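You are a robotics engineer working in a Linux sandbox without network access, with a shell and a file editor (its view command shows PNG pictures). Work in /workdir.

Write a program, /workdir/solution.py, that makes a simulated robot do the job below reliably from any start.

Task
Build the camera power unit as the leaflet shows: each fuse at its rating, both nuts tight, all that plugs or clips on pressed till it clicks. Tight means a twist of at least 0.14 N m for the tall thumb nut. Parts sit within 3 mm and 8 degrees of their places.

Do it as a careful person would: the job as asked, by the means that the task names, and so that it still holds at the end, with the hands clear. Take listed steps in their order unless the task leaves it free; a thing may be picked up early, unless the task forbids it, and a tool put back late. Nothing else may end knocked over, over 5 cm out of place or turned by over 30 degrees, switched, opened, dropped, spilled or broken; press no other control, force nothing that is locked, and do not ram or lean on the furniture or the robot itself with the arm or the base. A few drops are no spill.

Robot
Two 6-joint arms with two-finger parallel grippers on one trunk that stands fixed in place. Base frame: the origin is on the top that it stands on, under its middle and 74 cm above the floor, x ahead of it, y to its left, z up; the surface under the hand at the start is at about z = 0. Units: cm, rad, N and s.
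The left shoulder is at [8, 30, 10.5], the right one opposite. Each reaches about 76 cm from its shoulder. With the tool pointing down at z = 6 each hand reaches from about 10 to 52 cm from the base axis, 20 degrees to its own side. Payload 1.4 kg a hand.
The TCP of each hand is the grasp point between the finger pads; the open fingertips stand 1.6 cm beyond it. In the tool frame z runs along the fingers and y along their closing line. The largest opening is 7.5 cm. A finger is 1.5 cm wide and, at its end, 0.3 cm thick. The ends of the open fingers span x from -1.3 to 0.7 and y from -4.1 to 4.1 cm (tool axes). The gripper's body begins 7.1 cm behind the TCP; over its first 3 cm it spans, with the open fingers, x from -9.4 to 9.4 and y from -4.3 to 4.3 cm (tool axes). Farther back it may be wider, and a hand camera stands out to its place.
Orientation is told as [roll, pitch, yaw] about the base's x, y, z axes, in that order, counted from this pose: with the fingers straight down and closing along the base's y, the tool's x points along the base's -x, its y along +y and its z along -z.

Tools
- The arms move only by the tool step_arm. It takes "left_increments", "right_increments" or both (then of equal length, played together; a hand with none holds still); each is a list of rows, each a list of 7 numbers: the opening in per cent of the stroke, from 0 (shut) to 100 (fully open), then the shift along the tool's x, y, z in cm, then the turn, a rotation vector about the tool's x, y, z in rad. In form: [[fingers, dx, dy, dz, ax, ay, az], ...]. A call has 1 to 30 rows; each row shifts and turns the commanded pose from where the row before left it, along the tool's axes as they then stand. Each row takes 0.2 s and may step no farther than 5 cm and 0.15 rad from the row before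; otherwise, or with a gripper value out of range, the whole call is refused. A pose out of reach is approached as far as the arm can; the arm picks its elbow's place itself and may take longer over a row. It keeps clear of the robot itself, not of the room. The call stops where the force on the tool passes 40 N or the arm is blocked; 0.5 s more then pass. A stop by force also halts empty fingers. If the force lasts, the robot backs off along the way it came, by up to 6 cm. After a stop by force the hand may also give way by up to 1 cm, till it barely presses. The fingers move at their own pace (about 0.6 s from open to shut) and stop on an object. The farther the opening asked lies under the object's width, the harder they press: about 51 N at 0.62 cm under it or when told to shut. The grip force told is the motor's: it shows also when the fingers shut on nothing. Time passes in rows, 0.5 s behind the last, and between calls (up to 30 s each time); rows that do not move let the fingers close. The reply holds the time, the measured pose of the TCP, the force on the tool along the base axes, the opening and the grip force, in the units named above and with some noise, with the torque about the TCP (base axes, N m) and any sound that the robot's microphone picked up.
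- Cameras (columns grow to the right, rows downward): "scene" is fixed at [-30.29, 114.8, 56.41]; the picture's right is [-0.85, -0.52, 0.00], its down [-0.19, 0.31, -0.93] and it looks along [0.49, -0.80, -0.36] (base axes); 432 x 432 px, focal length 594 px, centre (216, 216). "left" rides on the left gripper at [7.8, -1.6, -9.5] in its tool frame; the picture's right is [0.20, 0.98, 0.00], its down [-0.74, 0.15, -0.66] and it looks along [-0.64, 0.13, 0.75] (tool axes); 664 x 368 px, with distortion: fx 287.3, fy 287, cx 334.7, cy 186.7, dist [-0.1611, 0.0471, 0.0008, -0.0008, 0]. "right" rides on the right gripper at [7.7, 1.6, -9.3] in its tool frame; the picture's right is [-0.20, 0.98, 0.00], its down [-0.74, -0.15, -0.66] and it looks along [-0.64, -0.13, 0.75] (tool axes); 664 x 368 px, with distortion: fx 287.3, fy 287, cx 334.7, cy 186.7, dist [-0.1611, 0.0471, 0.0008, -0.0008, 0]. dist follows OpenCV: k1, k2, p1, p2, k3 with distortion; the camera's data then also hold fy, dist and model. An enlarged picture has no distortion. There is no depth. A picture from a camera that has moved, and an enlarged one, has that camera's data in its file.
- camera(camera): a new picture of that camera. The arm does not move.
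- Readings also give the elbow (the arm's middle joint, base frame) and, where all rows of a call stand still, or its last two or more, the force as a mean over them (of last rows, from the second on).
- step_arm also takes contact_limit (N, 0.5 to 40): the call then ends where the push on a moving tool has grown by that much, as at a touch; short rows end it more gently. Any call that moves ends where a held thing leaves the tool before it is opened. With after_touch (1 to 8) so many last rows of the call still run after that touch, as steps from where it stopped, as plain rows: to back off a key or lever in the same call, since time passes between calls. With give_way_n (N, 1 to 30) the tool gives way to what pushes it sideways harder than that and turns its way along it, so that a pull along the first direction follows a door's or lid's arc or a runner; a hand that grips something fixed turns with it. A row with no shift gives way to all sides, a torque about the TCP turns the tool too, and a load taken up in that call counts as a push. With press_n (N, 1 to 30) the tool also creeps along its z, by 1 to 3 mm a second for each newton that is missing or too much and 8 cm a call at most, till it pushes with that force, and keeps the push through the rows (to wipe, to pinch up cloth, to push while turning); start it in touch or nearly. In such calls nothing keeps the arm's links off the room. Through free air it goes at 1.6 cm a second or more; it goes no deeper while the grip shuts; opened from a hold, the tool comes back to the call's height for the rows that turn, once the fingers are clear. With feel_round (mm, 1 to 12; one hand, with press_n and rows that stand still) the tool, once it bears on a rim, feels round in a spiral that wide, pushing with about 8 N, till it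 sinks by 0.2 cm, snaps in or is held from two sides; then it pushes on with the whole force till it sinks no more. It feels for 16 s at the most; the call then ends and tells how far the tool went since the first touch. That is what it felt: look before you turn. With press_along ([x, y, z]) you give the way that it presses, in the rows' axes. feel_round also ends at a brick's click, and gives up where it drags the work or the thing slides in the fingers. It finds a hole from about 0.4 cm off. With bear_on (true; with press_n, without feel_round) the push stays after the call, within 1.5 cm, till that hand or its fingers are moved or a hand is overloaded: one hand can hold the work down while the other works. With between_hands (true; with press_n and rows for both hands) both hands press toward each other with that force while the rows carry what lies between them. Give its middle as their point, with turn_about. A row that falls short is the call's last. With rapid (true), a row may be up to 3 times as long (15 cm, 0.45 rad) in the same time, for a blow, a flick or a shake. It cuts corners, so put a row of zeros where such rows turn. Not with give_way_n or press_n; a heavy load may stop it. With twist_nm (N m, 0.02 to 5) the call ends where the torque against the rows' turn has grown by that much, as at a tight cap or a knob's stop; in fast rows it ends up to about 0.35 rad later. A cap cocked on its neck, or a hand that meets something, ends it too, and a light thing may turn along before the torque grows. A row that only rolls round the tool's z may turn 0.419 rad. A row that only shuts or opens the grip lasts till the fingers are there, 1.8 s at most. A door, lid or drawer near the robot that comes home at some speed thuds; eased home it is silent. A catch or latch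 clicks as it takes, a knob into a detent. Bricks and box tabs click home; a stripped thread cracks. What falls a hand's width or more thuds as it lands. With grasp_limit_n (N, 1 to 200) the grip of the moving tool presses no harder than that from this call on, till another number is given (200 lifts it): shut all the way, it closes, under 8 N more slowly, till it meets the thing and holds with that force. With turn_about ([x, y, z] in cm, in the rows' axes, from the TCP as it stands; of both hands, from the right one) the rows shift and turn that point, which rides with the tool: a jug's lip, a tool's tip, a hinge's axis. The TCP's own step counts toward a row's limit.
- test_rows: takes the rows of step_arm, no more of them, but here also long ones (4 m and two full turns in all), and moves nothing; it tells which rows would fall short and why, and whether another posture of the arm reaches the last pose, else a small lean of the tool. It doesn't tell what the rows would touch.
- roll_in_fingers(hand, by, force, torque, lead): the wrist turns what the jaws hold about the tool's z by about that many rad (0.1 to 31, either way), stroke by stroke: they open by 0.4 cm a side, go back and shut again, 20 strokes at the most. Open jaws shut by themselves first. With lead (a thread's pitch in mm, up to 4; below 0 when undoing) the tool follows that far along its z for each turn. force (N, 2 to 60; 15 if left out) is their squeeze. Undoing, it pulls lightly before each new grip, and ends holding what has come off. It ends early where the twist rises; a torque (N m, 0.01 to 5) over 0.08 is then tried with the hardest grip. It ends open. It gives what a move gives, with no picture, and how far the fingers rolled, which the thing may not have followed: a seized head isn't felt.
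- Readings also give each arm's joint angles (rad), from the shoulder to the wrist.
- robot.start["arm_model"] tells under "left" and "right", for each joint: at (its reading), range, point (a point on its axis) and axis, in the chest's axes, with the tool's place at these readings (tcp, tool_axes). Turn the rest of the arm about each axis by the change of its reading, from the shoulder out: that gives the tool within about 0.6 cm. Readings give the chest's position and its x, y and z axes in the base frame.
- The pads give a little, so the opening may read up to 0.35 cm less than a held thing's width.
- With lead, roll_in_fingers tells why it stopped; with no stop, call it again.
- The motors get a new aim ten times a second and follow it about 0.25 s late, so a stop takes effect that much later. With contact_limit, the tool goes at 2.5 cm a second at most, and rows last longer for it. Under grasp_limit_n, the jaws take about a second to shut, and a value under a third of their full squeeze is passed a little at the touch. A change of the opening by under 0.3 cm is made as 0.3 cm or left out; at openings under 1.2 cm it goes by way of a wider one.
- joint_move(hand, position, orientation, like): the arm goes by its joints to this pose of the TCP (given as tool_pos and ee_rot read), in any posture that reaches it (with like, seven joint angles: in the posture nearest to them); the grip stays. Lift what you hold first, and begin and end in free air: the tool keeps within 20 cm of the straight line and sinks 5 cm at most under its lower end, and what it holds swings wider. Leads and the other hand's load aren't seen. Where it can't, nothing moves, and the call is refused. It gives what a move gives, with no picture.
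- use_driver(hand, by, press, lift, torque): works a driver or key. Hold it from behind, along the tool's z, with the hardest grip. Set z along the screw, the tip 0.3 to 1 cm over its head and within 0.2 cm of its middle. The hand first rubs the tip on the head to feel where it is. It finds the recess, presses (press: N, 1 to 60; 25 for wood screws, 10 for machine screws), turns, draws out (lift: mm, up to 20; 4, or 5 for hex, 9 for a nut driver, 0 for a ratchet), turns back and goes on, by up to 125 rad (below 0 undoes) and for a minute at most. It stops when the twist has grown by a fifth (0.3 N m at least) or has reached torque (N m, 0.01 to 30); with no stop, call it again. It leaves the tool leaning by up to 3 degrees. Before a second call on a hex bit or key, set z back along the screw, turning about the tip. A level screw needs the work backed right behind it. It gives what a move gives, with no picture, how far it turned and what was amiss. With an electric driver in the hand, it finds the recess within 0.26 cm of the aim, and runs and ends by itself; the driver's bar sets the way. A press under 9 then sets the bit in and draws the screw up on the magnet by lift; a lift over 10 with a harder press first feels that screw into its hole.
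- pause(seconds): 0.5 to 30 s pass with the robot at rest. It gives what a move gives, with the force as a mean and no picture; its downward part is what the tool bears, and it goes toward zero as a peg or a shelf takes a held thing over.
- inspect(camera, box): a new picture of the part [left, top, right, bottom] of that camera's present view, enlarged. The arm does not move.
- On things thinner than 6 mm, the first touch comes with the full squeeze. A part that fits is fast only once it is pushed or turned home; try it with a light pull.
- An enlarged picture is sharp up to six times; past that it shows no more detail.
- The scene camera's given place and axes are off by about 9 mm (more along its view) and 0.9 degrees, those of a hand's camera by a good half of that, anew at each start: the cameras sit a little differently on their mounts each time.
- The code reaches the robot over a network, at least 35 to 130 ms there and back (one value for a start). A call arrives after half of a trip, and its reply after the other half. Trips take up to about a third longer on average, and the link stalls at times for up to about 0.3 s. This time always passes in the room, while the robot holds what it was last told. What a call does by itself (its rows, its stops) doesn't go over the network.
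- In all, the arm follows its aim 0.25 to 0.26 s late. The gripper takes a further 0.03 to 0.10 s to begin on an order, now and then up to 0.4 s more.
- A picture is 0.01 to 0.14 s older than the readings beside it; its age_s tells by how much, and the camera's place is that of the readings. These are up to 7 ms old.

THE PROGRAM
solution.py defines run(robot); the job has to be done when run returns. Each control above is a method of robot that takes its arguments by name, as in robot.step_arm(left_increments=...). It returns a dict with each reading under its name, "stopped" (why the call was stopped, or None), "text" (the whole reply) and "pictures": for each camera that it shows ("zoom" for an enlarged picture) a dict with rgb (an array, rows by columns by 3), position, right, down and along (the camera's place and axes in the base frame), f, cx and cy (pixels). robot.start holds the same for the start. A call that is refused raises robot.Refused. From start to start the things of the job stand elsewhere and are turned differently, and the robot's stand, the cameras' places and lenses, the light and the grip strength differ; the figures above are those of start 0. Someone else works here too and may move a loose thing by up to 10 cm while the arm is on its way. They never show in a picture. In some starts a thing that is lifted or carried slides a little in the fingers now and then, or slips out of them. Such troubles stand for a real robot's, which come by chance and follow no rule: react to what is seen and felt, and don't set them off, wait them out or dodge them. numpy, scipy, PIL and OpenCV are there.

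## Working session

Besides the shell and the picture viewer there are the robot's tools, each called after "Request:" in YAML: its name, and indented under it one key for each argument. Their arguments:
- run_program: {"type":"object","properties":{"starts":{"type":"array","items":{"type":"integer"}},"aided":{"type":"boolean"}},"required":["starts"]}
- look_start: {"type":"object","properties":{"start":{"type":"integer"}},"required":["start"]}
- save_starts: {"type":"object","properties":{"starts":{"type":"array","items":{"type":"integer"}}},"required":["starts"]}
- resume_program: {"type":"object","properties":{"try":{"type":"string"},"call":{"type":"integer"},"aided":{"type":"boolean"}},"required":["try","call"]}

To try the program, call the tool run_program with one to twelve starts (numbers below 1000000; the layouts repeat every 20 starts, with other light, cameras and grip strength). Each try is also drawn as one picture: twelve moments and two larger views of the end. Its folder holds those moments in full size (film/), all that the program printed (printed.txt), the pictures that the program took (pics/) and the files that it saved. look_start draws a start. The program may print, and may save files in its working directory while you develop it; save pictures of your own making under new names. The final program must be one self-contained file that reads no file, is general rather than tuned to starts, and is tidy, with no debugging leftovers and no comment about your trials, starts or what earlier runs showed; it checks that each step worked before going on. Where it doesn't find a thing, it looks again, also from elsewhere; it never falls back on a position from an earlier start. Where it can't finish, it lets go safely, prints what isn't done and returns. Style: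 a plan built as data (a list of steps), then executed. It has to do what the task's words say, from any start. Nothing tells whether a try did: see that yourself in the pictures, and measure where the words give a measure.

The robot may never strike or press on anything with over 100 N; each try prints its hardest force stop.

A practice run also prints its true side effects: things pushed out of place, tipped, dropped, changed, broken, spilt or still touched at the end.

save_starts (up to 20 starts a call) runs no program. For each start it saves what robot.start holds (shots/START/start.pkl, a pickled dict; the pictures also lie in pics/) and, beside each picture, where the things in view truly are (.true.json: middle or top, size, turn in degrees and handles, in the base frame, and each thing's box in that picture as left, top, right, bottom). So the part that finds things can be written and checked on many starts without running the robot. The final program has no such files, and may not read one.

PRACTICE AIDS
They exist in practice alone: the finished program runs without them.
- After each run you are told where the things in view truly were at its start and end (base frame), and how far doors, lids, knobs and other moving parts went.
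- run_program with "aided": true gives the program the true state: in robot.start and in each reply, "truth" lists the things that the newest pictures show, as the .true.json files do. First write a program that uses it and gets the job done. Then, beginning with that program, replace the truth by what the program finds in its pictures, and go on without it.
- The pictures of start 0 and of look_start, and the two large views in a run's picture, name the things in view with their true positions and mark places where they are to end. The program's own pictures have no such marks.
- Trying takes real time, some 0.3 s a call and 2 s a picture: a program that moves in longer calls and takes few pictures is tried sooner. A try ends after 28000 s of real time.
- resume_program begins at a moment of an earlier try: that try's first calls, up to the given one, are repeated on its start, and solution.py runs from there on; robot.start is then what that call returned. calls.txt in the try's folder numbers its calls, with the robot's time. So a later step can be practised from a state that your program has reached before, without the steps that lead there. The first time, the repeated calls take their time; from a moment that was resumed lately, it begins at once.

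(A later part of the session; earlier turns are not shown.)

```bash
cd /workdir; cat src/j_hands.py
```

```text
# ======================================================================== handling the parts

TRIES, THREAD_LENGTH, PITCH, TIGHT = 30, 0.55, 0.088, 0.25
PUSHES = ((9, 0), (16, 0), (22, 0), (26, 0), (30, 0), (30, 0.05), (34, 0), (34, 0.04))  # N, and rad of rocking


class Worker(Lookout):
    def bring(self, part, seat):
        """Take a part, by as many holds as it needs, and fasten it in its seat."""
        for _ in range(TRIES):
            holds = []
            try:
                self.clear_up_doubts()
                self.locate(part)
                if self.stands_in(part, seat):
                    return self.fasten(part, seat)
                holds = plan_holds(self.arms, part, seat) if part.misses % 4 < 3 else []
                if not holds:
                    part.misses += 1
                    self.shove(part)
                    continue
                self.take(holds[0])
                if holds[0].sunk is None:
                    self.hand_over(*holds)
                    holds = holds[1:]
                self.put(holds[0], len(holds) == 1)
            except Trouble as trouble:
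                print(f"{part.name}: {trouble}")
                self.recover()
                part.sure, part.misses = False, part.misses + 1
                part.shunned += 0.3 * holds[0].similar if holds else 0
        raise Trouble(f"the {part.name} could not be brought to its place")

    def stands_in(self, part, seat):
        """Whether a part is in its seat, if not yet all the way down."""
        height = part.at[2, 3] - seat[2, 3]
        most = min(part.kind.entry + 0.05, 1.0) if part.kind.fastening and not part.pressed else 0.25
        return part.seated or height < most and self.scene.same(part.kind, part.at, shift(height * Z) @ seat, 0.4, 0.15)

    def fasten(self, part, seat):
        if part.kind.fastening == "click" and not part.seated:
            self.press_home(part, seat)
        elif part.kind.fastening == "thread":
            self.screw_down(part, seat)
        part.at, part.seated = seat, True

    def recover(self):
        """Lift the hands clear and empty them."""
        for arm in self.arms:
            if not (arm.load and self.still_held(arm)) and arm.opening == 0 and arm.gap > 0.2:
                arm.open_to(arm.gap + 0.8)
            self.lift_clear(arm)
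        for arm in self.arms:
            for _ in range(4):
                if arm.load and self.still_held(arm):
                    with contextlib.suppress(Trouble):
                        self.set_down(arm)
                    self.lift_clear(arm)

    def withdraw(self):
        """Leave the work, with empty hands."""
        for arm in self.arms:
            with contextlib.suppress(Trouble):
                self.recover()
                self.make_room(arm)

    @staticmethod
    def lift_clear(arm, gap=None):
        """Lift a hand till it is clear of everything, also with the fingers at another gap."""
        for _ in range(3):
            if not all(arm.free(arm.posture(arm.tool)[None], 0.0, 5, 0.3, some)[0] for some in (None, gap)):
                arm.rise(1.5)

    def shove(self, part):
        """Move a part that lies too cramped to be gripped."""
        arm, tool, way = plan_shove(self.arms, part)
        self.hover(arm, shift(Z * np.ptp(apply(part.at, part.body.corners)[:, 2])) @ tool, 0)
        view, found = self.sight(arm, part, part.at, 0.15, 0.03)
        part.sure = False
        if found.support < 0.16:
            raise Trouble("it does not lie where it was seen")
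        tool = shift((apply(self.scene.settled(part, found.at, view.eye), part.body.middle) - part.middle) * (1, 1, 0)) @ tool
        arm.glide(tool)
        part.at = shift(way * (1 - 0.3 / norm(way))) @ part.at
        arm.follow([arm.aim_for(shift(share * way) @ tool) for share in (0.25, 0.5, 0.75, 1)], 0.3, contact_limit=15)
        note("shoved", step_between(shift(way) @ tool, arm.tool), arm.reply[arm.side + "_ft_force"])
        arm.slide(shift(-0.2 * unit(way) + 0.2 * Z) @ arm.tool, shift(HOVER * Z) @ arm.tool)

    # ---- seeing

    def sight(self, arm, part, at, along, about, axes=np.eye(3)):
        """Fit a part that is expected at a pose in a new enlarged view."""
        view = arm.look(apply(at, part.body.middle), part.body.radius + 2 * np.max(along) + 0.2)
        view.own = [own for own in view.own if own[0] is not part.body]
        around, spread = GROUND + self.scene.solids(part), spread_of(at, along, about, part.body.middle, axes)
        found = max((fit([view], part.body, at, spread * share, around) for share in (1, 1, 0.25)), key=lambda f: f.support)
        note("sight", part.name, round(found.support, 2), found.count, apply(found.at, part.body.middle) - apply(at, part.body.middle),
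             rotvec(found.at[:3, :3] @ at[:3, :3].T))
        keep(view, part, found.at, "sight")
        return view, found

    @staticmethod
    def still_held(arm):
        """Whether the load is still between the fingers; if not, it counts as lost."""
        hold = arm.load
        if arm.gap < 0.45 * hold.width:
            hold.part.last_seen, arm.load = arm.tool[:3, 3] * (1, 1, 0), None
        return arm.load is not None

    def check_hold(self, arm, along, about):
        """See how the load sits in the fingers; gives the view."""
        hold, part = arm.load, arm.load.part
        if not self.still_held(arm):
            raise Trouble("it slipped out of the fingers")
        view = arm.look(apply(arm.tool @ hold.at, part.body.middle), part.body.radius + 0.8)
        at, around = arm.tool @ hold.at, GROUND + self.scene.solids()

        def fitted(along, about):
            spread = spread_of(at, (along, 0.05, min(along, 0.02 + along ** 2)), (0.02, about, 0.02), apply(inv(hold.at), 0.8 * Z),
                               arm.tool[:3, :3] @ turn_onto(Z, -TO_CAMERA))
            return fit([view], part.body, at, spread, around)

        found = max((fitted(along * share, about * share) for share in (1, 1, 0.5)), key=lambda f: f.support)
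        if found.support < max(0.8 * hold.support, 0.25):
            wide = max((fitted(0.3, 0.2) for _ in range(6)), key=lambda f: f.support)
            found = wide if wide.support > 1.15 * found.support else found
        seen = inv(arm.tool) @ found.at
        note("in hand", part.name, round(found.support, 2), found.count, apply(seen, part.body.middle) - apply(hold.at, part.body.middle),
             rotvec(seen[:3, :3] @ hold.at[:3, :3].T), "gap", arm.gap)
        keep(view, part, found.at, "hand")
        if found.support > 0.2:
            hold.at, hold.support = seen, found.support
        if part.kind is GUARD and self.scene.contest(part, arm.tool @ hold.at, view) < -2.5:
            hold.at = hold.at @ GUARD.twin
            raise Trouble("it is held the wrong way up")
        return view

    # ---- taking

    def hover(self, arm, tool, gap):
        """Bring an empty hand over a pose, and see where it truly is."""
        self.make_room(arm)
        self.lift_clear(arm, gap)
        arm.open_to(gap)
        arm.travel_to(shift(HOVER * way_out(tool)) @ tool)
        arm.anchor(arm.look())
        if any(part.doubted and part.body.radius > 2 for part in self.scene.parts):
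            raise Trouble("something has been moved")

    def take(self, hold):
        arm, part, grip = hold.arm, hold.part, inv(hold.at)
        room = np.cumprod([self.scene.relief(part).clear(apply(hold.start @ grip, hand_points(open_gap(hold.width, room))), HAND_LEVELS + room - 1)
                           for room in (1, 2)]).sum()
        self.hover(arm, hold.start @ grip, open_gap(hold.width, room))
        view, found = self.sight(arm, part, hold.start, 0.15, (0.03, 0.03, 0.06))
        part.sure = False
        if found.support < 0.16:
            raise Trouble("it does not lie where it was seen")
        part.at = self.scene.settled(part, found.at, view.eye, False)
        tool = part.at @ grip
        arm.glide(tool, way_out(tool), stop=-0.1)
        note("at part", step_between(tool, arm.tool), arm.reply[arm.side + "_ft_force"])
        self.grip(hold, part.at)
        upright, part.at = part.at[2, 2] > 0.95, None
        if upright:
            arm.slide(shift((part.kind.entry + 0.5) * Z) @ arm.tool, pace=0.7)
        arm.rise(HOVER - 1.0 * upright)
        self.check_hold(arm, 0.15, 0.1)

    @staticmethod
    def grip(hold, at, slack=0.4):
        """Shut the fingers on a part that is at this pose."""
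        arm, planned = hold.arm, inv(hold.at)[:3, 3]
        hold.at = inv(arm.tool) @ at
        arm.open_to(0, grasp_limit_n=hold.part.kind.squeeze)
        note("gripped", arm.gap, hold.width, arm.reply[arm.side + "_gripper_force"])
        if abs(arm.gap - hold.width + 0.08) > slack or arm.gap < 0.45 * hold.width:
            arm.open_to(max(open_gap(hold.width, True), arm.gap + 0.6))
            arm.slide(arm.tool @ shift(-HOVER * Z))
            raise Trouble("the grip missed it")
        hold.at, arm.load = shift(-apply(hold.at, planned)[1] * Y) @ hold.at, hold

    def hand_over(self, give, take):
        giver, taker, part = give.arm, take.arm, give.part
        giver.travel_to(give.goal @ inv(give.at))
        giver.anchor(giver.look())
        self.check_hold(giver, 0.06, 0.04)
        taker.open_to(open_gap(take.width, True))
        taker.travel_to(giver.tool @ give.at @ inv(take.at) @ shift(-4 * Z), room=0.5)
        taker.anchor(taker.look())
        view, found = self.sight(taker, part, giver.tool @ give.at, (0.2, 0.2, 0.01), 0.03,
                                 turn_onto(Z, unit(taker.camera[:3, 3] - apply(giver.tool @ give.at, part.body.middle))))
        if found.support < 0.15:
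            raise Trouble("the other hand did not see it")
        tool = found.at @ inv(take.at)
        taker.slide(tool @ shift(-2.5 * Z))
        taker.glide(tool, -tool[:3, 2], 1.5, -0.05)
        note("at part", step_between(tool, taker.tool), "over")
        self.grip(take, found.at, 0.16)
        giver.load = None
        giver.open_to(open_gap(give.width, False))
        giver.slide(giver.tool @ shift(-5 * Z))
        self.check_hold(taker, 0.15, 0.05)
        self.make_room(taker)

    # ---- putting

    def put(self, hold, for_good=False):
        """Bring the load to the goal of its hold and let it go there."""
        arm, part, kind, clicks = hold.arm, hold.part, hold.part.kind, self.scene.clicks
        self.make_room(arm)
        arm.travel_to(shift(max(HOVER, hold.sunk * kind.entry + 1) * Z) @ hold.goal @ inv(hold.at))
        arm.anchor(arm.look())
        if not hold.sunk:
            self.check_hold(arm, 0.06, 0.04)
            arm.glide(hold.goal @ inv(hold.at), Z, 0.8, -0.1)
        else:
            self.insert(arm, kind.fastening if for_good else None)
        self.let_go(arm)
        part.seated, part.pressed = for_good and kind.fastening == "click" and self.scene.clicks > clicks, False
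        view, found = self.sight(arm, part, part.at, 0.15, 0.05)
        if found.support > 0.2:
            part.at = found.at if for_good else self.scene.settled(part, found.at, view.eye)
        part.sure = part.seated or found.support > 0.2 and not (for_good and kind.fastening is None) and np.allclose(hold.falls, EYE)
        note("left at", step_between(hold.goal, found.at), "seated", part.seated)

    def set_down(self, arm):
        """Put the load down on a free spot, in whichever way it can lie steadily."""
        hold, part = arm.load, arm.load.part
        places = np.array([at for spot in spots(self.arms, part, arm.tool[:3, 3]) for at in lying_poses(part, spot, YAWS)]
                          + self.scene.vacant_holders(part) + [hold.start] * int(hold.start[2, 3] < 8))
        costs = strain(arm, places @ inv(hold.at), np.full(len(places), hold.width), self.scene.relief(), False, HOVER)
        best = np.argmin(costs + RANDOM.uniform(0, 0.3, len(costs))) if np.isfinite(costs).any() else -1
        hold.goal, hold.falls = places[best], EYE
        hold.sunk = any(self.scene.same(part.kind, hold.goal, at, 0.4, 0.3) for at in part.kind.holders)
        self.put(hold)

    @staticmethod
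    def let_go(arm):
        hold = arm.load
        hold.part.at, arm.load = hold.falls @ arm.tool @ hold.at, None
        arm.open_to(open_gap(hold.width, False))
        depth = apply(hold.part.at, hold.part.body.corners)[:, 2].max() - apply(arm.tool, FINGERTIP)[2]
        arm.rise(np.clip(depth + 1, HOVER, 4.5))

    def take_bearing(self, arm):
        """See the load and the bench round its goal in one picture."""
        view = self.check_hold(arm, 0.04, 0.02)
        spread = spread_of(EYE, 0.06, 0.004, arm.load.goal[:3, 3])
        found = fit([view], BENCH, EYE, spread, [(TABLE, EYE), *self.scene.solids(), *arm.carried()])
        if found.support > 0.2:
            arm.drift = inv(found.at) @ arm.drift
        return found

    def line_up(self, arm, aside):
        """Bring the load just over its socket, by what the camera shows of both."""
        hold = arm.load
        for over in (0.8, 0.25, 0.25, 0.25):
            goal = shift(aside + (hold.part.kind.entry + over) * Z) @ hold.goal
            arm.approach(goal @ inv(hold.at))
            read = step_between(goal, arm.tool @ hold.at)
            found = self.take_bearing(arm)
            note("line up", round(found.support, 2), read[:3], step_between(goal, arm.tool @ hold.at))
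            if over < 0.5 and norm((arm.tool @ hold.at - goal)[:2, 3]) < 0.07:
                return

    @staticmethod
    def height(arm):
        """How far the load is over its goal."""
        hold = arm.load
        return (arm.tool @ hold.at)[2, 3] - hold.goal[2, 3]

    def bear(self, arm, level, force=0.0, stir=0.0):
        """Aim the load at a level over its goal, with more force or after circling about; gives the height that it comes to."""
        hold = arm.load
        goal = shift(max(level, -0.25) * Z) @ hold.goal
        circle = [shift(stir * math.cos(a), stir * math.sin(a), 0) @ goal @ spin(Z * 0.05 * stir * math.sin(2 * a))
                  for a in np.arange(10 * (stir > 0)) * math.pi / 3]
        arm.follow([arm.aim_for(at @ inv(hold.at), force) for at in circle + [goal]], 1.5 if force or stir else 0.3)
        note("  bear", round(level, 2), round(force), stir, "->", step_between(hold.goal, arm.tool @ hold.at), arm.reply[arm.side + "_ft_force"])
        if not self.still_held(arm):
            raise Trouble("it slipped out of the fingers")
        return self.height(arm)

    def sink(self, arm, rest):
        """Let the load down under a light push, if it will go to the height where it should rest."""
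        height, stirs = self.height(arm), [0.3, 0.55]
        while True:
            before, height = height, self.bear(arm, max(height - 0.85, rest - 0.4))
            while height > max(before - 0.4, rest + 0.25) and stirs:
                height = self.bear(arm, min(height, before) - 0.5, stir=stirs.pop(0))
            if height > before - 0.4 or height < rest + 0.2:
                return

    def has_entered(self, arm, rest):
        """Whether the load stands in its socket, at about this height.

        A picture tells poorly how far off a thing is, so the test is whether the line of sight through the load's foot
        meets the socket. A load that bears on the rim instead shows by that how it sits in the hand.
        """
        hold, entry = arm.load, arm.load.part.kind.entry
        self.take_bearing(arm)
        at = arm.tool @ hold.at
        sight, off = unit(arm.camera[:3, 3] - at[:3, 3]), at[:3, 3] - hold.goal[:3, 3]
        misses = off - np.linspace(-0.1, min(rest + 0.25, entry - 0.1), 14)[:, None] * Z
        along = np.clip(misses @ sight, -0.35, 0.35)
        miss = np.linalg.norm(misses - along[:, None] * sight, axis=1).min()
        note("  stands at", step_between(hold.goal, at), "miss", round(miss, 2), "sight", sight, "rest", rest)
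        if miss < (0.11 if entry - rest < 0.4 else 0.25) and self.scene.same(hold.part.kind, at, hold.goal, 9, 0.15):
            return True
        if abs(off[2] - entry) < 0.35:
            hold.at = inv(arm.tool) @ shift(np.clip(0.7 * (entry - off[2]) / max(sight[2], 0.3), -0.3, 0.3) * sight) @ at
        return False

    def push(self, arm, tool, foot):
        """Press straight down along the upright through a tool pose, ever harder and rocking about a foot, until there is a click."""
        clicks, unloaded, most, point = self.scene.clicks, arm.drift, arm.strength(), apply(tool, arm.point)
        for force, rock in dict.fromkeys((min(force, most), rock) for force, rock in PUSHES):
            before = arm.tool
            level = shift(Z * (apply(before, arm.point) - point)[2])
            tilts = [spin(rock * (X * math.cos(a) + Y * math.sin(a))) for a in np.arange(12 * (rock > 0)) * math.pi / 5]
            aims = [arm.aim_for(level @ shift(foot) @ tilt @ shift(-foot) @ tool, force) for tilt in tilts + [EYE]]
            if not arm.follow(aims + aims[-1:], 1.5):
                arm.drift = unloaded
                return
            if self.scene.clicks == clicks:
                arm.anchor_under_load(before)
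            off = apply(arm.tool, arm.point) - point
            note("  pushed", round(force), rock, off, rotvec(arm.tool[:3, :3] @ tool[:3, :3].T), arm.reply[arm.side + "_ft_force"])
            if self.scene.clicks > clicks or norm(off[:2]) > 0.45 or off[2] < -0.5:
                break
        arm.drift = unloaded
        arm.follow([arm.aim_for(shift(Z * (self.scene.clicks == clicks) * max(off[2], 0)) @ tool, 1.0)] * 2, 1.5)

    def insert(self, arm, fastening):
        """Put the load into its socket, and push it in as hard as the arm can with this hold."""
        hold, kind, clicks, pushes = arm.load, arm.load.part.kind, self.scene.clicks, 0
        rest = {"click": kind.rest, "thread": THREAD_LENGTH, None: 0.0}[fastening]
        for attempt in range(6):
            self.line_up(arm, RANDOM.normal(0, 0.02 * attempt, 3) * (1, 1, 0))
            self.sink(arm, rest)
            entered = self.has_entered(arm, rest)
            if entered and fastening == "click":
                self.push(arm, hold.goal @ inv(hold.at), hold.goal[:3, 3])
                pushes += 1
                if self.scene.clicks > clicks:
                    return
                entered = self.has_entered(arm, rest) and (pushes > 1 or arm.strength() < 28)
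            if entered:
                self.bear(arm, self.height(arm), 1.0)
                return
            arm.follow([arm.aim_for(shift((kind.entry + 0.8) * Z) @ hold.goal @ inv(hold.at))], 0.5)
            if fastening == "click" and self.height(arm) < kind.entry - 0.1:
                self.bear(arm, self.height(arm), 1.0)
                return
        raise Trouble("it does not go in")

    def screw_down(self, part, seat):
        """Turn a nut that stands on its stud, stroke by stroke, till it is tight."""
        arm, tools = plan_stroke(self.arms, part, seat)
        height, gap = np.clip(part.at[2, 3] - seat[2, 3], 0, THREAD_LENGTH), NUT_WIDTH + 1.6
        note("stroke", arm.side, len(tools), "lean", round(math.acos(-tools[0, 2, 2]), 2), "height", height)
        self.hover(arm, shift(height * Z) @ tools[0], gap)
        arm.slide(shift((height + 0.9) * Z) @ tools[0])
        part.sure = False
        for stroke in range(int(100 / STROKE_STEP / len(tools))):
            if stroke % 4 == 0:
                height += 0.5 * (self.nut_height(arm, part, seat, height) - height)
            way = shift(height * Z) @ tools
            for _ in range(2):
                if arm.slide(way[0], pace=0.7) and norm(apply(arm.tool, FINGERTIP) - apply(way[0], FINGERTIP)) < 0.25:
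                    break
            arm.open_to(0, grasp_limit_n=30)
            if abs(arm.gap - NUT_WIDTH) > 0.4:
                raise Trouble("the grip missed it")
            turned = arm.follow([arm.aim_for(tool, 1.0) for tool in way[1:-3]], twist_nm=0.15)
            step, twists = np.einsum("kij,ij->k", way[:-3, :3, :3], arm.tool[:3, :3]).argmax(), [0, 0]
            note("  stroke", stroke, turned, step, step_between(way[step], arm.tool)[:3], arm.twist, round(height, 2))
            if (not turned or arm.twist > 0.7 * TIGHT) and arm.gap > NUT_WIDTH - 0.4:
                arm.open_to(0, grasp_limit_n=200)
                for k, step in enumerate((step + 2, step + 3)):
                    arm.follow([arm.aim_for(way[step])] * 3, 0.3)
                    twists[k] = arm.twist
                note("  twist", twists)
            arm.open_to(gap)
            if np.mean(twists) > TIGHT:
                height = self.nut_height(arm, part, seat, height)
                arm.rise(HOVER)
                if height > 0.3:
                    raise Trouble("it binds before it is down")
                return
            arm.slide(*way[step::-1], pace=4)
            height = max(height - PITCH * step * STROKE_STEP / (2 * math.pi), 0)
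        raise Trouble("it does not get tight")

    def nut_height(self, arm, part, seat, expected):
        arm.anchor(arm.look())
        found = self.sight(arm, part, shift(expected * Z) @ seat, 0.15, 0.03)[1]
        if found.support < 0.16 or norm((found.at - seat)[:2, 3]) > 0.5:
            raise Trouble("it is not on its stud")
        part.at = shift(np.clip(found.at[2, 3] - seat[2, 3], 0, THREAD_LENGTH) * Z) @ seat
        return part.at[2, 3] - seat[2, 3]

    def press_home(self, part, seat):
        """Press on a part from above, with shut fingers, until it clicks."""
        top = seat[:3, 3] + Z * (part.body.high[2] + (part.at - seat)[2, 3])
        turns = np.array([yaw @ rot(Y * lean) @ TOOL_DOWN for yaw in YAWS for lean in (-0.3, 0, 0.3)])
        tools = poses(turns, top - turns @ FINGERTIP)
        costs = {arm: strain(arm, shift(0.6 * Z) @ tools, np.zeros(len(tools)), self.scene.relief(), False, HOVER) for arm in self.arms}
        costs = {arm: cost + 30 / np.array([arm.strength(tool) for tool in tools]) for arm, cost in costs.items()}
        arm = min(costs, key=lambda arm: costs[arm].min())
        if np.isinf(costs[arm].min()):
            raise Trouble("there is no room to press on it")
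        tool, clicks = tools[costs[arm].argmin()], self.scene.clicks
        self.hover(arm, tool, 0)
        arm.glide(tool, Z, 1.2, 0.3)
        arm.follow([arm.aim_for(shift(-0.35 * Z) @ tool)], 0.3)
        part.pressed, part.sure = True, False
        self.push(arm, shift(Z * (seat - part.at)[2, 3]) @ tool, seat[:3, 3])
        arm.rise(HOVER)
        view, found = self.sight(arm, part, seat, 0.15, 0.05)
        note("pressed home", self.scene.clicks > clicks, step_between(seat, found.at))
        if self.scene.clicks == clicks and (found.support < 0.25 or not self.scene.same(part.kind, found.at, seat, 0.1, 0.04)):
            raise Trouble("it does not click")
```

```bash
cd /workdir; cat src/f_move.py src/c_parts.py src/k_job.py
```

```text
STIFFNESS = np.array([80, 80, 80, 10, 10, 10]) * 100.0  # of the joints, in N cm per rad
RUN_UP = np.array([0.016, 0.022, 0.028, 0.024, 0.024, 0.024])  # rad that take up the friction and play of the joints
MOST_LAG = 11.5  # cm that the tool may trail its aim before the arm counts as blocked
UPPER_LINK, FORE_LINK, WRIST_LINK = (Body([prism(WHITE, rect(w, w), -3.5, length + 3.5)])
                                     for w, length in ((8, UPPER_ARM), (8, FOREARM), (8, WRIST)))


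class Arm:
    """One arm with its hand and camera. Poses are true ones, in the frame of the bench."""

    def __init__(self, robot, scene, side):
        self.robot, self.scene, self.side, self.other = robot, scene, side, None
        start = robot.start
        model = start["arm_model"][side]
        self.foot = shift(np.array(start["chest position"]) + np.array(model["point"][0]) * (1, 1, 0))
        ranges = np.array(model["range"])[[0, 1, 3, 4, 5, 6]] - np.array([0, 0, 0, 0, math.pi / 2, 0])[:, None]
        ranges[0], ranges[2, 0] = (-2.3, 2.3), FOREARM_BEND + 0.2
        self.low, self.high = ranges.T
        self.opening, self.load, self.drift, self.gain = 100.0, None, EYE, 1.0
        self.take(start)
        self.aim, self.lead = forward(self.q)[0], np.zeros(6)
        self.lens = {key: start["pictures"][side][key] for key in ("f", "fy", "cx", "cy", "dist")}
        mount = inv(self.foot @ self.aim) @ camera_pose(start["pictures"][side])
        self.linkage = Linkage(shift(-31, -3, 0) @ self.foot, mount)
        slopes = np.stack(np.meshgrid(np.arange(-60, 60), np.arange(-30, 30), [40]), -1).reshape(-1, 3) / 40
        past_hand = np.isinf(hand(STROKE, False).cast(mount[:3, 3], unit(slopes) @ mount[:3, :3].T)[0])
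        past_hand &= (np.abs(slopes[:, 0]) < 1.28) & (np.abs(slopes[:, 1]) < 0.68)
        self.window = cv2.erode(np.uint8(past_hand).reshape(60, 120), np.ones((7, 7))) > 0
        pixels = start["pictures"][side]["rgb"].reshape(-1, 3) + 1.0
        self.white = np.median(unit(pixels[pixels.min(1) > np.percentile(pixels.min(1), 80)]), 0)

    # ---- state

    def take(self, reply):
        read = pose(tool_turn(*reply[self.side + "_ee_rot"]), reply[self.side + "_tool_pos"])
        self.q, self.gap = backward(inv(self.foot) @ read), reply[self.side + "_finger_gap"]
        self.reply = self.scene.listen(reply)
        if said(reply).strip(" |"):
            note("    said", self.side, said(reply)[:500])
        return reply

    @property
    def tool(self):
        return self.drift @ self.linkage.tools(self.q)

    @property
    def camera(self):
        return self.drift @ self.linkage.shape(self.q)[0]

    @property
    def point(self):
        """The point that matters, in the tool's frame: the foot of the load, or else the fingertips."""
        return self.load.at[:3, 3] if self.load else FINGERTIP

    @property
    def twist(self):
        """The torque against a clockwise turn about the vertical."""
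        return self.reply[self.side + "_ft_torque"][2]

    def hand_solid(self, with_camera=True):
        return hand(round(max(self.gap, 0), 1), with_camera), self.tool

    def solids(self):
        joints = self.linkage.shape(self.q)[1]
        links = [(link, pose(turn_onto(Z, unit(b - a)), a))
                 for link, a, b in zip((UPPER_LINK, FORE_LINK, WRIST_LINK), joints[1:], joints[2:])]
        return [self.hand_solid(), *links, *self.carried()]

    def carried(self):
        return [(self.load.part.body, self.tool @ self.load.at)] if self.load else []

    # ---- where it can be

    def reaches(self, q, margin=0.06):
        return ((q > self.low + margin) & (q < self.high - margin)).all(-1)

    def posture(self, tool, margin=0.03):
        """Joint angles for a tool pose; where a joint's range ends, the tool leans about its point instead."""
        q = self.linkage.joints(tool)
        for _ in range(0 if self.reaches(q, margin) else 4):
            near = self.linkage.tools(np.clip(q, self.low + margin, self.high - margin))
            q = self.linkage.joints(shift(apply(tool, self.point) - apply(near, self.point)) @ near)
        return np.clip(q, self.low + margin, self.high - margin)

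    def link_points(self, joints):
        share = np.linspace(0.2, 1, 5)[:, None]
        return np.concatenate([joints[:, None, 2] * (1 - share) + joints[:, None, 3] * share, joints[:, None, 4]], 1)

    def clear_of_itself(self, cameras, joints):
        """Whether the hand keeps away from the upper arm and the column under the shoulder."""
        hull = carried(cameras @ inv(self.linkage.mount), HAND_HULL) - joints[:, None, 1]
        way, column = unit(joints[:, None, 2] - joints[:, None, 1]), hull + joints[:, None, 1] - joints[:, None, 0]
        from_arm = np.linalg.norm(hull - np.clip((hull * way).sum(2, keepdims=True), 0, UPPER_ARM) * way, axis=2)
        from_column = np.linalg.norm(column - np.minimum(column[..., 2:], 0) * Z, axis=2)
        return ((from_arm > 6.3) & (from_column > 9.3)).all(1)

    def free(self, q, room=2.0, ease=7, headroom=1.0, gap=None):
        """For many joint angles: whether the arm and its load are clear of everything, by margins up to the level ease."""
        ok, relief = self.reaches(q, 0.02), self.scene.relief()
        cameras, joints = self.linkage.shape(q[ok])
        points, levels = hand_points(self.gap if gap is None else gap), np.maximum(HAND_LEVELS + 2, 6)
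        if self.load:
            points = np.vstack([points, apply(self.load.at, self.load.part.kind.points)])
            levels = np.r_[levels, np.full(len(points) - len(levels), 6)]
        points, links = carried(cameras @ inv(self.linkage.mount), points), self.link_points(joints)
        points[..., 2] -= np.broadcast_to(headroom, len(q))[ok, None]
        ease = np.broadcast_to(ease, len(q))[ok]
        clear = relief.clear(points, np.minimum(levels, ease[:, None]))
        points[..., 2] += np.broadcast_to(headroom, len(q))[ok, None]
        clear &= (self.clear_of_itself(cameras, joints) | (ease < 3)) & relief.clear(links, -1) & (points[..., 2].min(1) > self.scene.unknown * (ease > 6))
        ok[ok] = self.apart(clear, points, links, room, np.minimum(ease / 6, 1))
        return ok

    def apart(self, clear, points, links, room, share):
        """Of the postures that are clear, those that also keep away from the other arm."""
        for body, at in self.other.solids():
            for some, margin in ((points[:, ::3], room), (links, room + 4)):
                if clear.any():
                    gap = body.clearance(apply(inv(at), some[clear].reshape(-1, 3)), margin)
                    clear[clear] = gap.reshape(clear.sum(), -1).min(1) >= margin - room * (1 - share[clear])
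        return clear

    def stride(self, a, b):
        """Roughly how far the hand goes from one posture to another."""
        return np.linalg.norm((b - a) * (36, 34, 34, 26, 20, 13), axis=-1)

    def route(self, goal, room):
        """Postures that lead to the goal on straight, free lines; the margins shrink toward both ends."""
        def free(q):
            near = np.minimum(self.stride(q, start), self.stride(q, goal)) / squeeze
            return self.free(q, room, np.digitize(near, (0.5, 1.2, 2, 3, 4.5, 7, 10)), np.clip(near / 4 - 0.5, 0, 2 / squeeze))

        def open_way(a, b):
            q = np.linspace(a, b, int(self.stride(a, b) / 1.2) + 3)
            return free(q[np.minimum(self.stride(q, start), self.stride(q, goal)) > 0.5 * squeeze - 0.5]).all()

        start, squeeze = np.clip(self.q, self.low + 0.03, self.high - 0.03), 1.1
        if open_way(start, goal):
            return [goal]
        for width, scatter, squeeze in ((0.2, 0, 1.1), (0.3, 0.06, 1.1), (0.4, 0.15, 1.1), (0.5, 0.3, 1.1), (0.6, 0.5, 1.1),
                                        (0.2, 0.03, 2), (0.4, 0.15, 2), (0.6, 0.5, 2), (0.3, 0.1, 4), (0.6, 0.5, 4)):
            lift = RANDOM.uniform(0, 1.5 * width, (40, 1, 1)) * (0, -1, 0, 0, 0, 0)
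            share = RANDOM.uniform(0, 0.5, (40, 2, 1)) ** 2 * np.array([[2], [-2]]) + [[0], [1]]
            vias = start + (goal - start) * share + lift + RANDOM.normal(0, scatter, (40, 1, 6))
            vias = np.clip(vias, self.low + 0.05, self.high - 0.05)
            vias = vias[free(vias.reshape(-1, 6)).reshape(-1, 2).all(1)]
            for a, b in sorted(vias, key=lambda v: self.stride(start, v[0]) + self.stride(*v) + self.stride(v[1], goal)):
                if open_way(start, a) and open_way(b, goal) and open_way(a, b):
                    return [a, b, goal]
        raise Trouble(f"no free way for the {self.side} arm")

    # ---- moving

    def follow(self, aims, pace=4.9, **options):
        """Lead the motors' aim along straight lines through these poses, pace cm a row. True if nothing stopped it."""
        chain = [self.aim]
        for aim in aims:
            step = step_between(chain[-1], aim)
            chain += list(between(chain[-1], aim, int(max(norm(step[:3]) / pace, norm(step[3:]) / min(0.08 + pace / 50, 0.148))) + 1))
        rows = [[self.opening, *map(float, step_between(a, b))] for a, b in zip(chain, chain[1:])]
        for first in range(0, len(rows), 30):
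            try:
                reply = self.take(self.robot.step_arm(**{self.side + "_increments": rows[first:first + 30]}, **options))
            except self.robot.Refused as refusal:
                self.aim = chain[first]
                raise Trouble(f"a move was refused: {refusal}") from refusal
            if reply["stopped"] or "out of reach" in reply["text"]:
                self.aim = forward(self.q)[0]
                return False
        self.aim = chain[-1]
        return True

    def travel(self, goal, room=2.0):
        """Go through free air to these joint angles."""
        postures, here = [], backward(self.aim)
        for via in self.route(goal, room):
            fine = forward(np.linspace(here, via, 12))[0]
            most = np.abs(small_steps(np.linalg.inv(fine[:-1]) @ fine[1:])).max(0) * 11
            count = int(max(norm(most[:3]) / 4.2, norm(most[3:]) / 0.135, np.abs(via - here).max() / 0.15)) + 1
            shares = np.r_[np.arange(1, count), count - np.array([0.4, 0.1, 0])] / count
            postures += list(here + (via - here) * shares[:, None])
            here = via
        self.drift = EYE
        if not self.follow(forward(np.array(postures))[0]):
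            raise Trouble(f"the {self.side} arm was stopped on its way: {self.reply['stopped']}")
        self.aim = nudged(self.aim, 0.2 * step_between(self.aim, forward(self.q)[0]))
        self.lead = backward(self.aim) - self.q
        self.lead -= np.clip(0.7 * self.lead, -0.005, 0.005)

    def travel_to(self, tool, room=2.0):
        goal = self.posture(tool)
        miss = step_between(tool, self.linkage.tools(goal))
        if norm(miss[:3]) > 1.5 or norm(miss[3:]) > 0.2:
            raise Trouble(f"the {self.side} arm does not reach there")
        self.travel(goal, room)

    def give(self, q):
        """How far each joint gives for a newton with which the tool's point presses down."""
        read, points, axes = forward(q)
        return np.cross(axes, apply(read, self.point) - points) @ -Z / STIFFNESS

    def strength(self, tool=None):
        """The most force with which the tool's point can press down."""
        q = self.q if tool is None else self.linkage.joints(tool)
        give = self.give(q)
        room = np.clip(np.where(give > 0, self.high - q, q - self.low), 0.02, 0.36)
        lag = norm((forward(q + 1e-3 * give)[0] - forward(q)[0])[:3, 3]) * 1e3
        return min(float((room / (np.abs(give) + 1e-9)).min()), MOST_LAG / lag)

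    def aim_for(self, tool, force=0.0):
        """The motors' aim that holds the tool at a pose while its point presses down with a force."""
        q = self.posture(inv(self.drift) @ tool)
        return forward(np.clip(q + self.lead + force * self.give(q), self.low + 0.004, self.high - 0.004))[0]

    def slide(self, *targets, pace=1.5):
        """Move the tool straight through free air, and learn by how much it trails its aim."""
        moved = self.follow([self.aim_for(target) for target in targets], pace)
        self.lead += np.clip(0.6 * (backward(self.aim) - self.q - self.lead), -0.012, 0.012)
        return moved

    def glide(self, target, way=Z, start=1.2, stop=0.0):
        """Come to a target from one side in small steps, so that the joints' friction stays the same and is made up for."""
        for left in np.linspace(start, stop, round((start - stop) / 0.3) + 1):
            moved = self.slide(shift(left * way) @ target, pace=1.5 if left == start else 0.4)
            if not moved or left < start and norm(apply(shift(left * way) @ target, self.point) - apply(self.tool, self.point)) > 0.8:
                raise Trouble(f"the {self.side} hand met something")

    def approach(self, target):
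        """Come down onto a target by a run-up in which every joint turns, each time alike, so that the next one can make up for the error."""
        aim = self.aim_for(target)
        back = backward(self.aim_for(shift(1.3 * Z) @ target)) - backward(aim)
        back = np.copysign(np.maximum(np.abs(back), RUN_UP), back + 0.003 * np.array([1, 1, 1, 1, -1, 1]))
        start = forward(np.clip(backward(aim) + back, self.low + 0.004, self.high - 0.004))[0]
        if not self.follow([start, start, *between(start, aim, 3)]):
            raise Trouble(f"the {self.side} hand met something")
        self.lead = np.clip(backward(self.aim) - self.q, self.lead - 0.04, self.lead + 0.04)

    def rise(self, by):
        self.slide(shift(by * way_out(self.tool)) @ self.tool)

    def open_to(self, gap, **options):
        self.opening = float(np.clip(gap / STROKE * 100, 0, 100))
        return self.follow([self.aim], **options)

    # ---- looking

    def vantages(self, targets, near, far, count=3000):
        """Free postures that look down on some of the targets; their cameras and which targets each one sees."""
        rise, bearing = np.arcsin(RANDOM.uniform(0.55, 1, count)), RANDOM.uniform(0, 2 * math.pi, count)
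        toward = -np.c_[np.cos(rise) * np.cos(bearing), np.cos(rise) * np.sin(bearing), np.sin(rise)]
        ray = unit(np.c_[RANDOM.uniform(-0.45, 0.45, count), RANDOM.uniform(-0.45, -0.15, count), np.ones(count)])

        def frames(z, hint):
            x = unit(np.cross(hint, z))
            return np.stack([x, np.cross(z, x), z], -1)

        turns = frames(toward, RANDOM.normal(size=(count, 3))) @ frames(ray, Y).transpose(0, 2, 1)
        aimed = targets[RANDOM.integers(len(targets), size=count)]
        cameras = poses(turns, aimed - toward * RANDOM.uniform(near, far, (count, 1)))
        q = self.linkage.joints(cameras @ inv(self.linkage.mount))
        keep = self.reaches(q, 0.1)
        keep[keep] = self.free(q[keep], 3.0)
        return q[keep], cameras[keep], self.sees(cameras[keep], targets)

    def sees(self, cameras, targets):
        local = carried(np.linalg.inv(cameras), targets)
        cells = np.clip(local[..., :2] / np.maximum(local[..., 2:], 1e-3) * 40 + (60, 30), 0, (119, 59)).astype(int)
        seen = self.window[cells[..., 1], cells[..., 0]] & (local[..., 2] < 34)
        camera, target = np.nonzero(seen)
        seen[seen] = self.scene.relief().in_sight(cameras[camera, :3, 3], targets[target] + 0.3 * Z)
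        return seen

    def look(self, target=None, radius=None):
        """The whole picture, or an enlarged one of a ball round the target."""
        if target is None:
            picture = self.scene.listen(self.robot.camera(camera=self.side))["pictures"][self.side]
        else:
            lens = self.lens
            matrix = np.array([[lens["f"], 0, lens["cx"]], [0, lens["fy"], lens["cy"]], [0, 0, 1]])
            local = apply(inv(self.camera), target)
            ball = local + radius * np.vstack([np.eye(3), -np.eye(3)])
            pixels = cv2.projectPoints(ball, np.zeros(3), np.zeros(3), matrix, np.array(lens["dist"], float))[0][:, 0]
            half = np.array([332, 184]) * np.clip(np.ptp(pixels, axis=0).max() / 368, 1 / 6, 1)
            middle = np.clip(pixels.mean(0), half, (664, 368) - half)
            box = [int(x) for x in np.r_[middle - half, middle + half]]
            picture = self.scene.listen(self.robot.inspect(camera=self.side, box=box))["pictures"]["zoom"]
        self.q = backward(inv(self.foot) @ camera_pose(picture) @ inv(self.linkage.given_mount))
        view = View(picture, self.camera, self.gain * self.white.mean() / self.white)
        view.arm, view.q, view.own = self, self.q, [self.hand_solid(False), *self.other.solids()]
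        self.expose(view)
        return view

    def expose(self, view):
        """Bring a view to the brightness of the models, and learn the camera's colour cast from what is grey."""
        pixels = RANDOM.uniform(0, view.size - 1, (500, 2))
        pixels = pixels[view.holds(pixels)]
        _, normal, colour, which = cast([(BENCH, EYE), (TABLE, EYE), (SCENERY, EYE), *self.scene.solids(), *view.own, *self.carried()],
                                        view.eye, view.rays(pixels))
        seen, known = view.colours(pixels) + 1, (which >= 0) & (which < 2) & (normal[:, 2] > 0.9)
        grey = known & (np.ptp(colour, axis=1) < 6) & (colour[:, 0] > 150) & (seen.max(1) < 250)
        if grey.sum() > 40 and view.f < 1.05 * self.lens["f"]:
            tint = np.clip(np.median(seen[grey] / seen[grey].mean(1, keepdims=True), 0) ** 0.5, 0.96, 1.04)
            self.white, view.rgb = self.white * tint, view.rgb / np.float32(tint)
        if known.sum() > 20:
            gain = np.float32(np.percentile(colour[known].sum(1) / seen[known].sum(1), 40))
            self.gain, view.rgb = self.gain * math.sqrt(gain), view.rgb * gain

    def anchor(self, view):
        """Find the bench in a view, and so where its camera truly stands. True if it was found."""
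        spread, around = self.linkage.camera_spread(view.q) * 4, [(TABLE, EYE), *self.scene.solids(), *self.carried()]
        tries = [fit([view], BENCH, EYE, spread * share, around, 500) for share in (1, 0.3)]
        found = max(tries, key=lambda f: f.support)
        note("anchor", self.side, round(found.support, 2), found.count, step_between(view.at, inv(found.at) @ view.at))
        if found.support < 0.27 or found.count < 80:
            return False
        view.moved(inv(found.at))
        self.linkage.learn(view.q, view.at, found.spread)
        self.drift = view.at @ inv(self.linkage.shape(view.q)[0])
        self.scene.watch(view, view.own + self.carried())
        return True

    def anchor_under_load(self, expected):
        """The joints give more than they read while the tool presses: see where it is, starting from an expected pose."""
        self.drift = expected @ inv(self.linkage.tools(self.q))
        view, spread = self.look(), spread_of(EYE, (0.3, 0.3, 0.45), 0.025, apply(expected, self.point))
        around = [(TABLE, EYE), *self.scene.solids(), *self.carried()]
        found = max((fit([view], BENCH, EYE, spread * share, around) for share in (1, 0.1)), key=lambda f: f.support)
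        if found.support > 0.25:
            self.drift = inv(found.at) @ self.drift

    def find_fingers(self):
        """See where the camera sits with respect to the fingers. True if they were found."""
        view = self.look(apply(self.tool, -0.5 * Z), 3.2)
        body, mount = Body(finger_pieces(self.gap, FINGER[:3])), self.linkage.mount
        view.at, view.own = mount, []
        spread = spread_of(EYE, 0.15, 0.015) + adjoint(mount) @ self.linkage.spread[18:, 18:] @ adjoint(mount).T
        found = max((fit([view], body, EYE, spread) for _ in range(4)), key=lambda f: f.support)
        note("fingers", self.side, round(found.support, 2), step_between(EYE, found.at))
        if found.support > 0.3:
            self.linkage.seen_mount = inv(found.at) @ mount
        return found.support > 0.3
# ======================================================================== the parts
# Each is given as it stands in the unit: x away from the robot, z up from the face that it rests on there.

BRASS, YELLOW, LEMON, BLUE, RED = (170, 130, 40), (240, 200, 47), (250, 235, 90), (75, 128, 228), (215, 68, 66)
ORANGE, PURPLE, GREY, INK, ZINC = (250, 152, 75), (146, 88, 215), (168, 172, 180), (66, 66, 70), (200, 200, 205)
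TILTS = np.array([rot(Z * yaw) @ turn_onto(up, Z) for up in spiral(100) for yaw in np.arange(24) * math.pi / 12])


class Kind:
    """A kind of part.

    grips: boxes (x, y, z from, z to) with the axes that the fingers may close along;
    rests, perches: its directions that point up when it lies steadily, or just lies;
    turns: how often it repeats in a turn about its z;
    holders: where it can be stood on the job board; entry: how far it sinks from first touch to its seat;
    rest: how much of that takes a firm push;
    telltale: the side whose marks tell it from its twin, the pose with the same outline;
    paint: the colour to look out for, if it is not that of its first piece.
    """

    def __init__(self, pieces, grips, rests, perches=(), turns=1, holders=(), entry=0.0, rest=0.0, squeeze=200,
                 fastening="click", telltale=None, paint=None):
        self.body, self.entry, self.rest, self.squeeze, self.fastening = Body(pieces), entry, rest, squeeze, fastening
        self.grips = [(np.array([-x / 2, -y / 2, z0]), np.array([x / 2, y / 2, z1]), axis)
                      for (x, y, z0, z1), axes in grips for axis in axes]
        self.rests, self.steady = np.array([turn_onto(unit(up), Z) for up in (*rests, *perches)]), len(rests)
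        self.alike = np.array([spin(Z * 2 * math.pi * k / turns) for k in range(turns)])
        self.holders = [shift(at) @ spin(Z * yaw) for at in holders for yaw in (0, math.pi)[:1 + (turns == 1)]]
        self.points, self.telltale, self.paint = self.body.outline(0.4), telltale, np.array(paint or pieces[0].colour, float)
        self.twin = spin(Z * math.pi) if turns == 1 else shift(Z * self.body.high[2]) @ spin(Y * math.pi)
        self.ups = (self.alike[:, None, :3, :3] @ self.rests[:, 2, :, None]).reshape(-1, 3)

    def lean(self, at):
        """By how much poses lean from the nearest way in which the part lies on flat ground."""
        return np.arccos(np.minimum((at[..., 2, :3] @ self.ups.T).max(-1), 1))


def plug(colour, dx, dy, key, length):
    def outline(x, y, cut):
        return np.array([(x, y), (x, -y), (cut - x, -y), (-x, cut - y), (-x, y - cut), (cut - x, y)])

    full, tip = outline(dx / 2, dy / 2, key), outline(dx / 2 - 0.087, dy / 2 - 0.087, key - 0.05)
    return loft(colour, (full, 0), (full, 0.12 - length), (tip, -length))


def fuse(colour):
    blades = [loft(STEEL, (rect(0.14, 0.53, 0, y), 0), (rect(0.14, 0.53, 0, y), -0.56), (rect(0.04, 0.46, 0, y), -0.68))
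              for y in (0.47, -0.47)]
    return Kind([prism(colour, rect(0.5, 1.84), 0, 1.04, 0.06), prism(colour, rect(0.555, 1.9), 1.04, 1.24, 0.05), *blades],
                [((0.52, 1.87, 0, 1.24), (0, 1)), ((0.3, 1.4, -0.68, 1.24), (2,))], (X, -X), (-Z, Y, -Y), 2,
                [(-0.5, y, 1.635) for y in HOLDER_Y], 0.68, 0.5)


FUSES = {2: fuse(GREY), 3: fuse(PURPLE), 5: fuse(ORANGE), 10: fuse(RED)}
MODULE = Kind([prism(ZINC, rect(5.09, 7.88), 0, 2.8, 0.08), patch(LEMON, rect(1.607, 6.78, -1.264), 2, 2.8),
               *(piece for side in (1, -1) for piece in (prism(ZINC, rect(1.77, 2.02, 1.22, side * 4.95), 0, 0.2),
                                                         patch(INK, ring(0.305, 1.2, side * 5.1, 12), 2, 0.2)))],
              [((5.09, 3, 0.4, 2.8), (0,)), ((5.09, 3, 0, 2.8), (2,))], (Z,), (X, -X, -Z),
              entry=STUD_TOP - FLOOR_TOP, fastening=None, telltale=Z, paint=LEMON)
NUT = Kind([prism(BRASS, ring(1.118, n=24), 2.78, 3.9, 0.06), prism(BRASS, ring(0.582), 0, 2.78, 0.04),
            patch(INK, ring(0.33, n=12), 2, 0)],
           [((2.2, 0.3, 2.75, 3.9), (0,))], ((1, 0, 0.193),), (Z, -Z), 24, [(x, 17, BOARD_TOP) for x in (6.5, 12.5)], 1.15,
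           fastening="thread")
RELAY = Kind([prism(BLUE, rect(2.744, 2.075), 0.5, 3.41, 0.08), prism(INK, rect(2.8, 2.143), 0, 0.5, 0.04),
              plug(INK, 2.22, 1.625, 0.415, 0.6), patch(ORANGE, rect(0.504, 1.218, -0.914), 2, 3.41)],
             [((2.75, 2.08, 0.6, 3.41), (0, 1))], (X, -X, Y, -Y, -Z), (Z,), 1, [(-1, -18.5, 1.585)], 0.6, 0.4, telltale=Z)
BUZZER = Kind([prism(INK, ring(1.05, n=24), 0, 1.304, 0.1), patch(GREY, ring(0.205, n=12), 2, 1.304),
               loft(ZINC, (ring(0.397), 0), (ring(0.397), -0.64), (ring(0.318), -0.725))],
              [((2.1, 0.3, 0, 1.3), (0,))], (-Z,), (X, Z), 24, [(-1, -25, 1.695)], 0.72, 0.35)
TAMPER = Kind([prism(RED, rect(1.193, 2.8), 0, 1.5, 0.08), prism(STEEL, rect(0.408, 2.2, 0, -0.206), 1.5, 1.613),
               plug(INK, 0.818, 1.829, 0.328, 0.708)],
              [((1.193, 2.8, 0, 1.5), (0, 1)), ((0.7, 1.7, -0.708, 1.613), (2,))], (X, -X), (Y, -Y, Z), 1, [(-1, -31.5, 1.695)], 0.7, 0.15, telltale=Z)
GUARD = Kind([prism(YELLOW, rect(1.47, 13), 2.57, 2.87, 0.05), *walls(YELLOW, rect(1.47, 13), rect(0.95, 12.45), 0, 2.57, 0.001),
              patch((90, 72, 15), rect(0.95, 12.45), 2, 0)],
             [((1.47, 12, 0, 2.87), (0, 2))], (X, -X, Z), (-Z,), 2, entry=2.43, rest=0.15, squeeze=40, telltale=-Z)
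TERMINAL = Kind([prism(GREEN, rect(1.24, 1.64), 0, 1.5, 0.07), plug(GREEN, 0.793, 1.504, 0.311, 0.796),
                 *(patch(INK, rect(0.495, 0.336, 0.084, y), 2, 1.5) for y in (-0.502, 0, 0.502)),
                 *(patch(INK, ring(0.17, y, 0.65, 8), 0, -0.62) for y in (-0.502, 0, 0.502))],
                [((1.24, 1.64, 0, 1.5), (0, 1)), ((0.7, 1.4, -0.796, 1.5), (2,))], (X, -X, Y, -Y), (Z, -Z), 1, [(-6.5, y, 1.793) for y in HOLDER_Y], 0.8, 0.15,
                telltale=-X)
BATTERY = Kind([prism(BLACK, rect(9.7, 4.265), 0, 5.173, 0.1),
                *(patch(colour, rect(0.884, 0.884, 3.9, y), 2, 5.173) for colour, y in ((RED, 1.24), (ZINC, -1.24))),
                *(patch(colour, rect(8.09, z1 - z0, 0, (z0 + z1) / 2), 1, y) for y in (2.133, -2.133)
                  for colour, z0, z1 in ((WHITE, 0.871, 3.587), ((60, 95, 200), 3.587, 4.455)))],
               [((3, 4.265, 2, 5.173), (1,)), ((3, 4.265, 0, 5.173), (2,))], (Z,), (Y, -Y), entry=1.0, fastening=None, telltale=Z)
CLIP = Kind([prism(WHITE, rect(2.36, 5.1), 0, 0.424, 0.08),
             *(loft(WHITE, (rect(2.4, 0.36, 0, side * 2.385), 0), (rect(2.4, 0.36, 0, side * 2.385), -4.08),
                    (rect(2.4, 0.235, 0, side * 2.447), -4.3)) for side in (1, -1))],
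            [((2.4, 5.13, -1.8, 0.424), (1,))], (X, -X), (Y, -Y, Z, -Z), 2, entry=4.3, rest=0.2, squeeze=40)
# ======================================================================== the job

Step = collections.namedtuple("Step", "part seat")


def make_plan(ratings):
    """The steps of the leaflet in their order: which part goes to which seat in the chassis."""
    return [Step("supply module", (4.6, 5.7, FLOOR_TOP)),
            *(Step("thumb nut", (x, y, FLOOR_TOP + 0.2)) for x, y in STUDS),
            Step("relay", (-5.5, -3.8, 2.9)),
            Step("buzzer", (-1.4, -3.8, 2.9)),
            Step("tamper contact", (5.0, -4.0, 2.4)),
            *(Step(f"{amps} A fuse", (FUSE_X, y, 3.3)) for amps, y in zip(ratings, ROW_Y)),
            Step("fuse guard", (FUSE_X, 5.1, PCB_TOP)),
            *(Step("terminal block", (TERMINAL_X, y, 3.0)) for y in ROW_Y),
            Step("battery", (0.0, -9.4, FLOOR_TOP)),
            Step("battery clip", (0.0, -9.4, 6.68))]


def run(robot):
    worker, plan = Worker(robot), None
    try:
        worker.get_bearings()
        worker.take_stock()
        plan = make_plan(worker.read_ratings())
        while plan:
            worker.bring(worker.scene.loose(plan[0].part), shift(plan[0].seat))
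            print(f"{plan.pop(0).part}: in place")
    except Trouble as trouble:
        print(f"Stopped: {trouble}. Not done:", ", ".join(step.part for step in plan) if plan else "all of the job")
    worker.withdraw()
```

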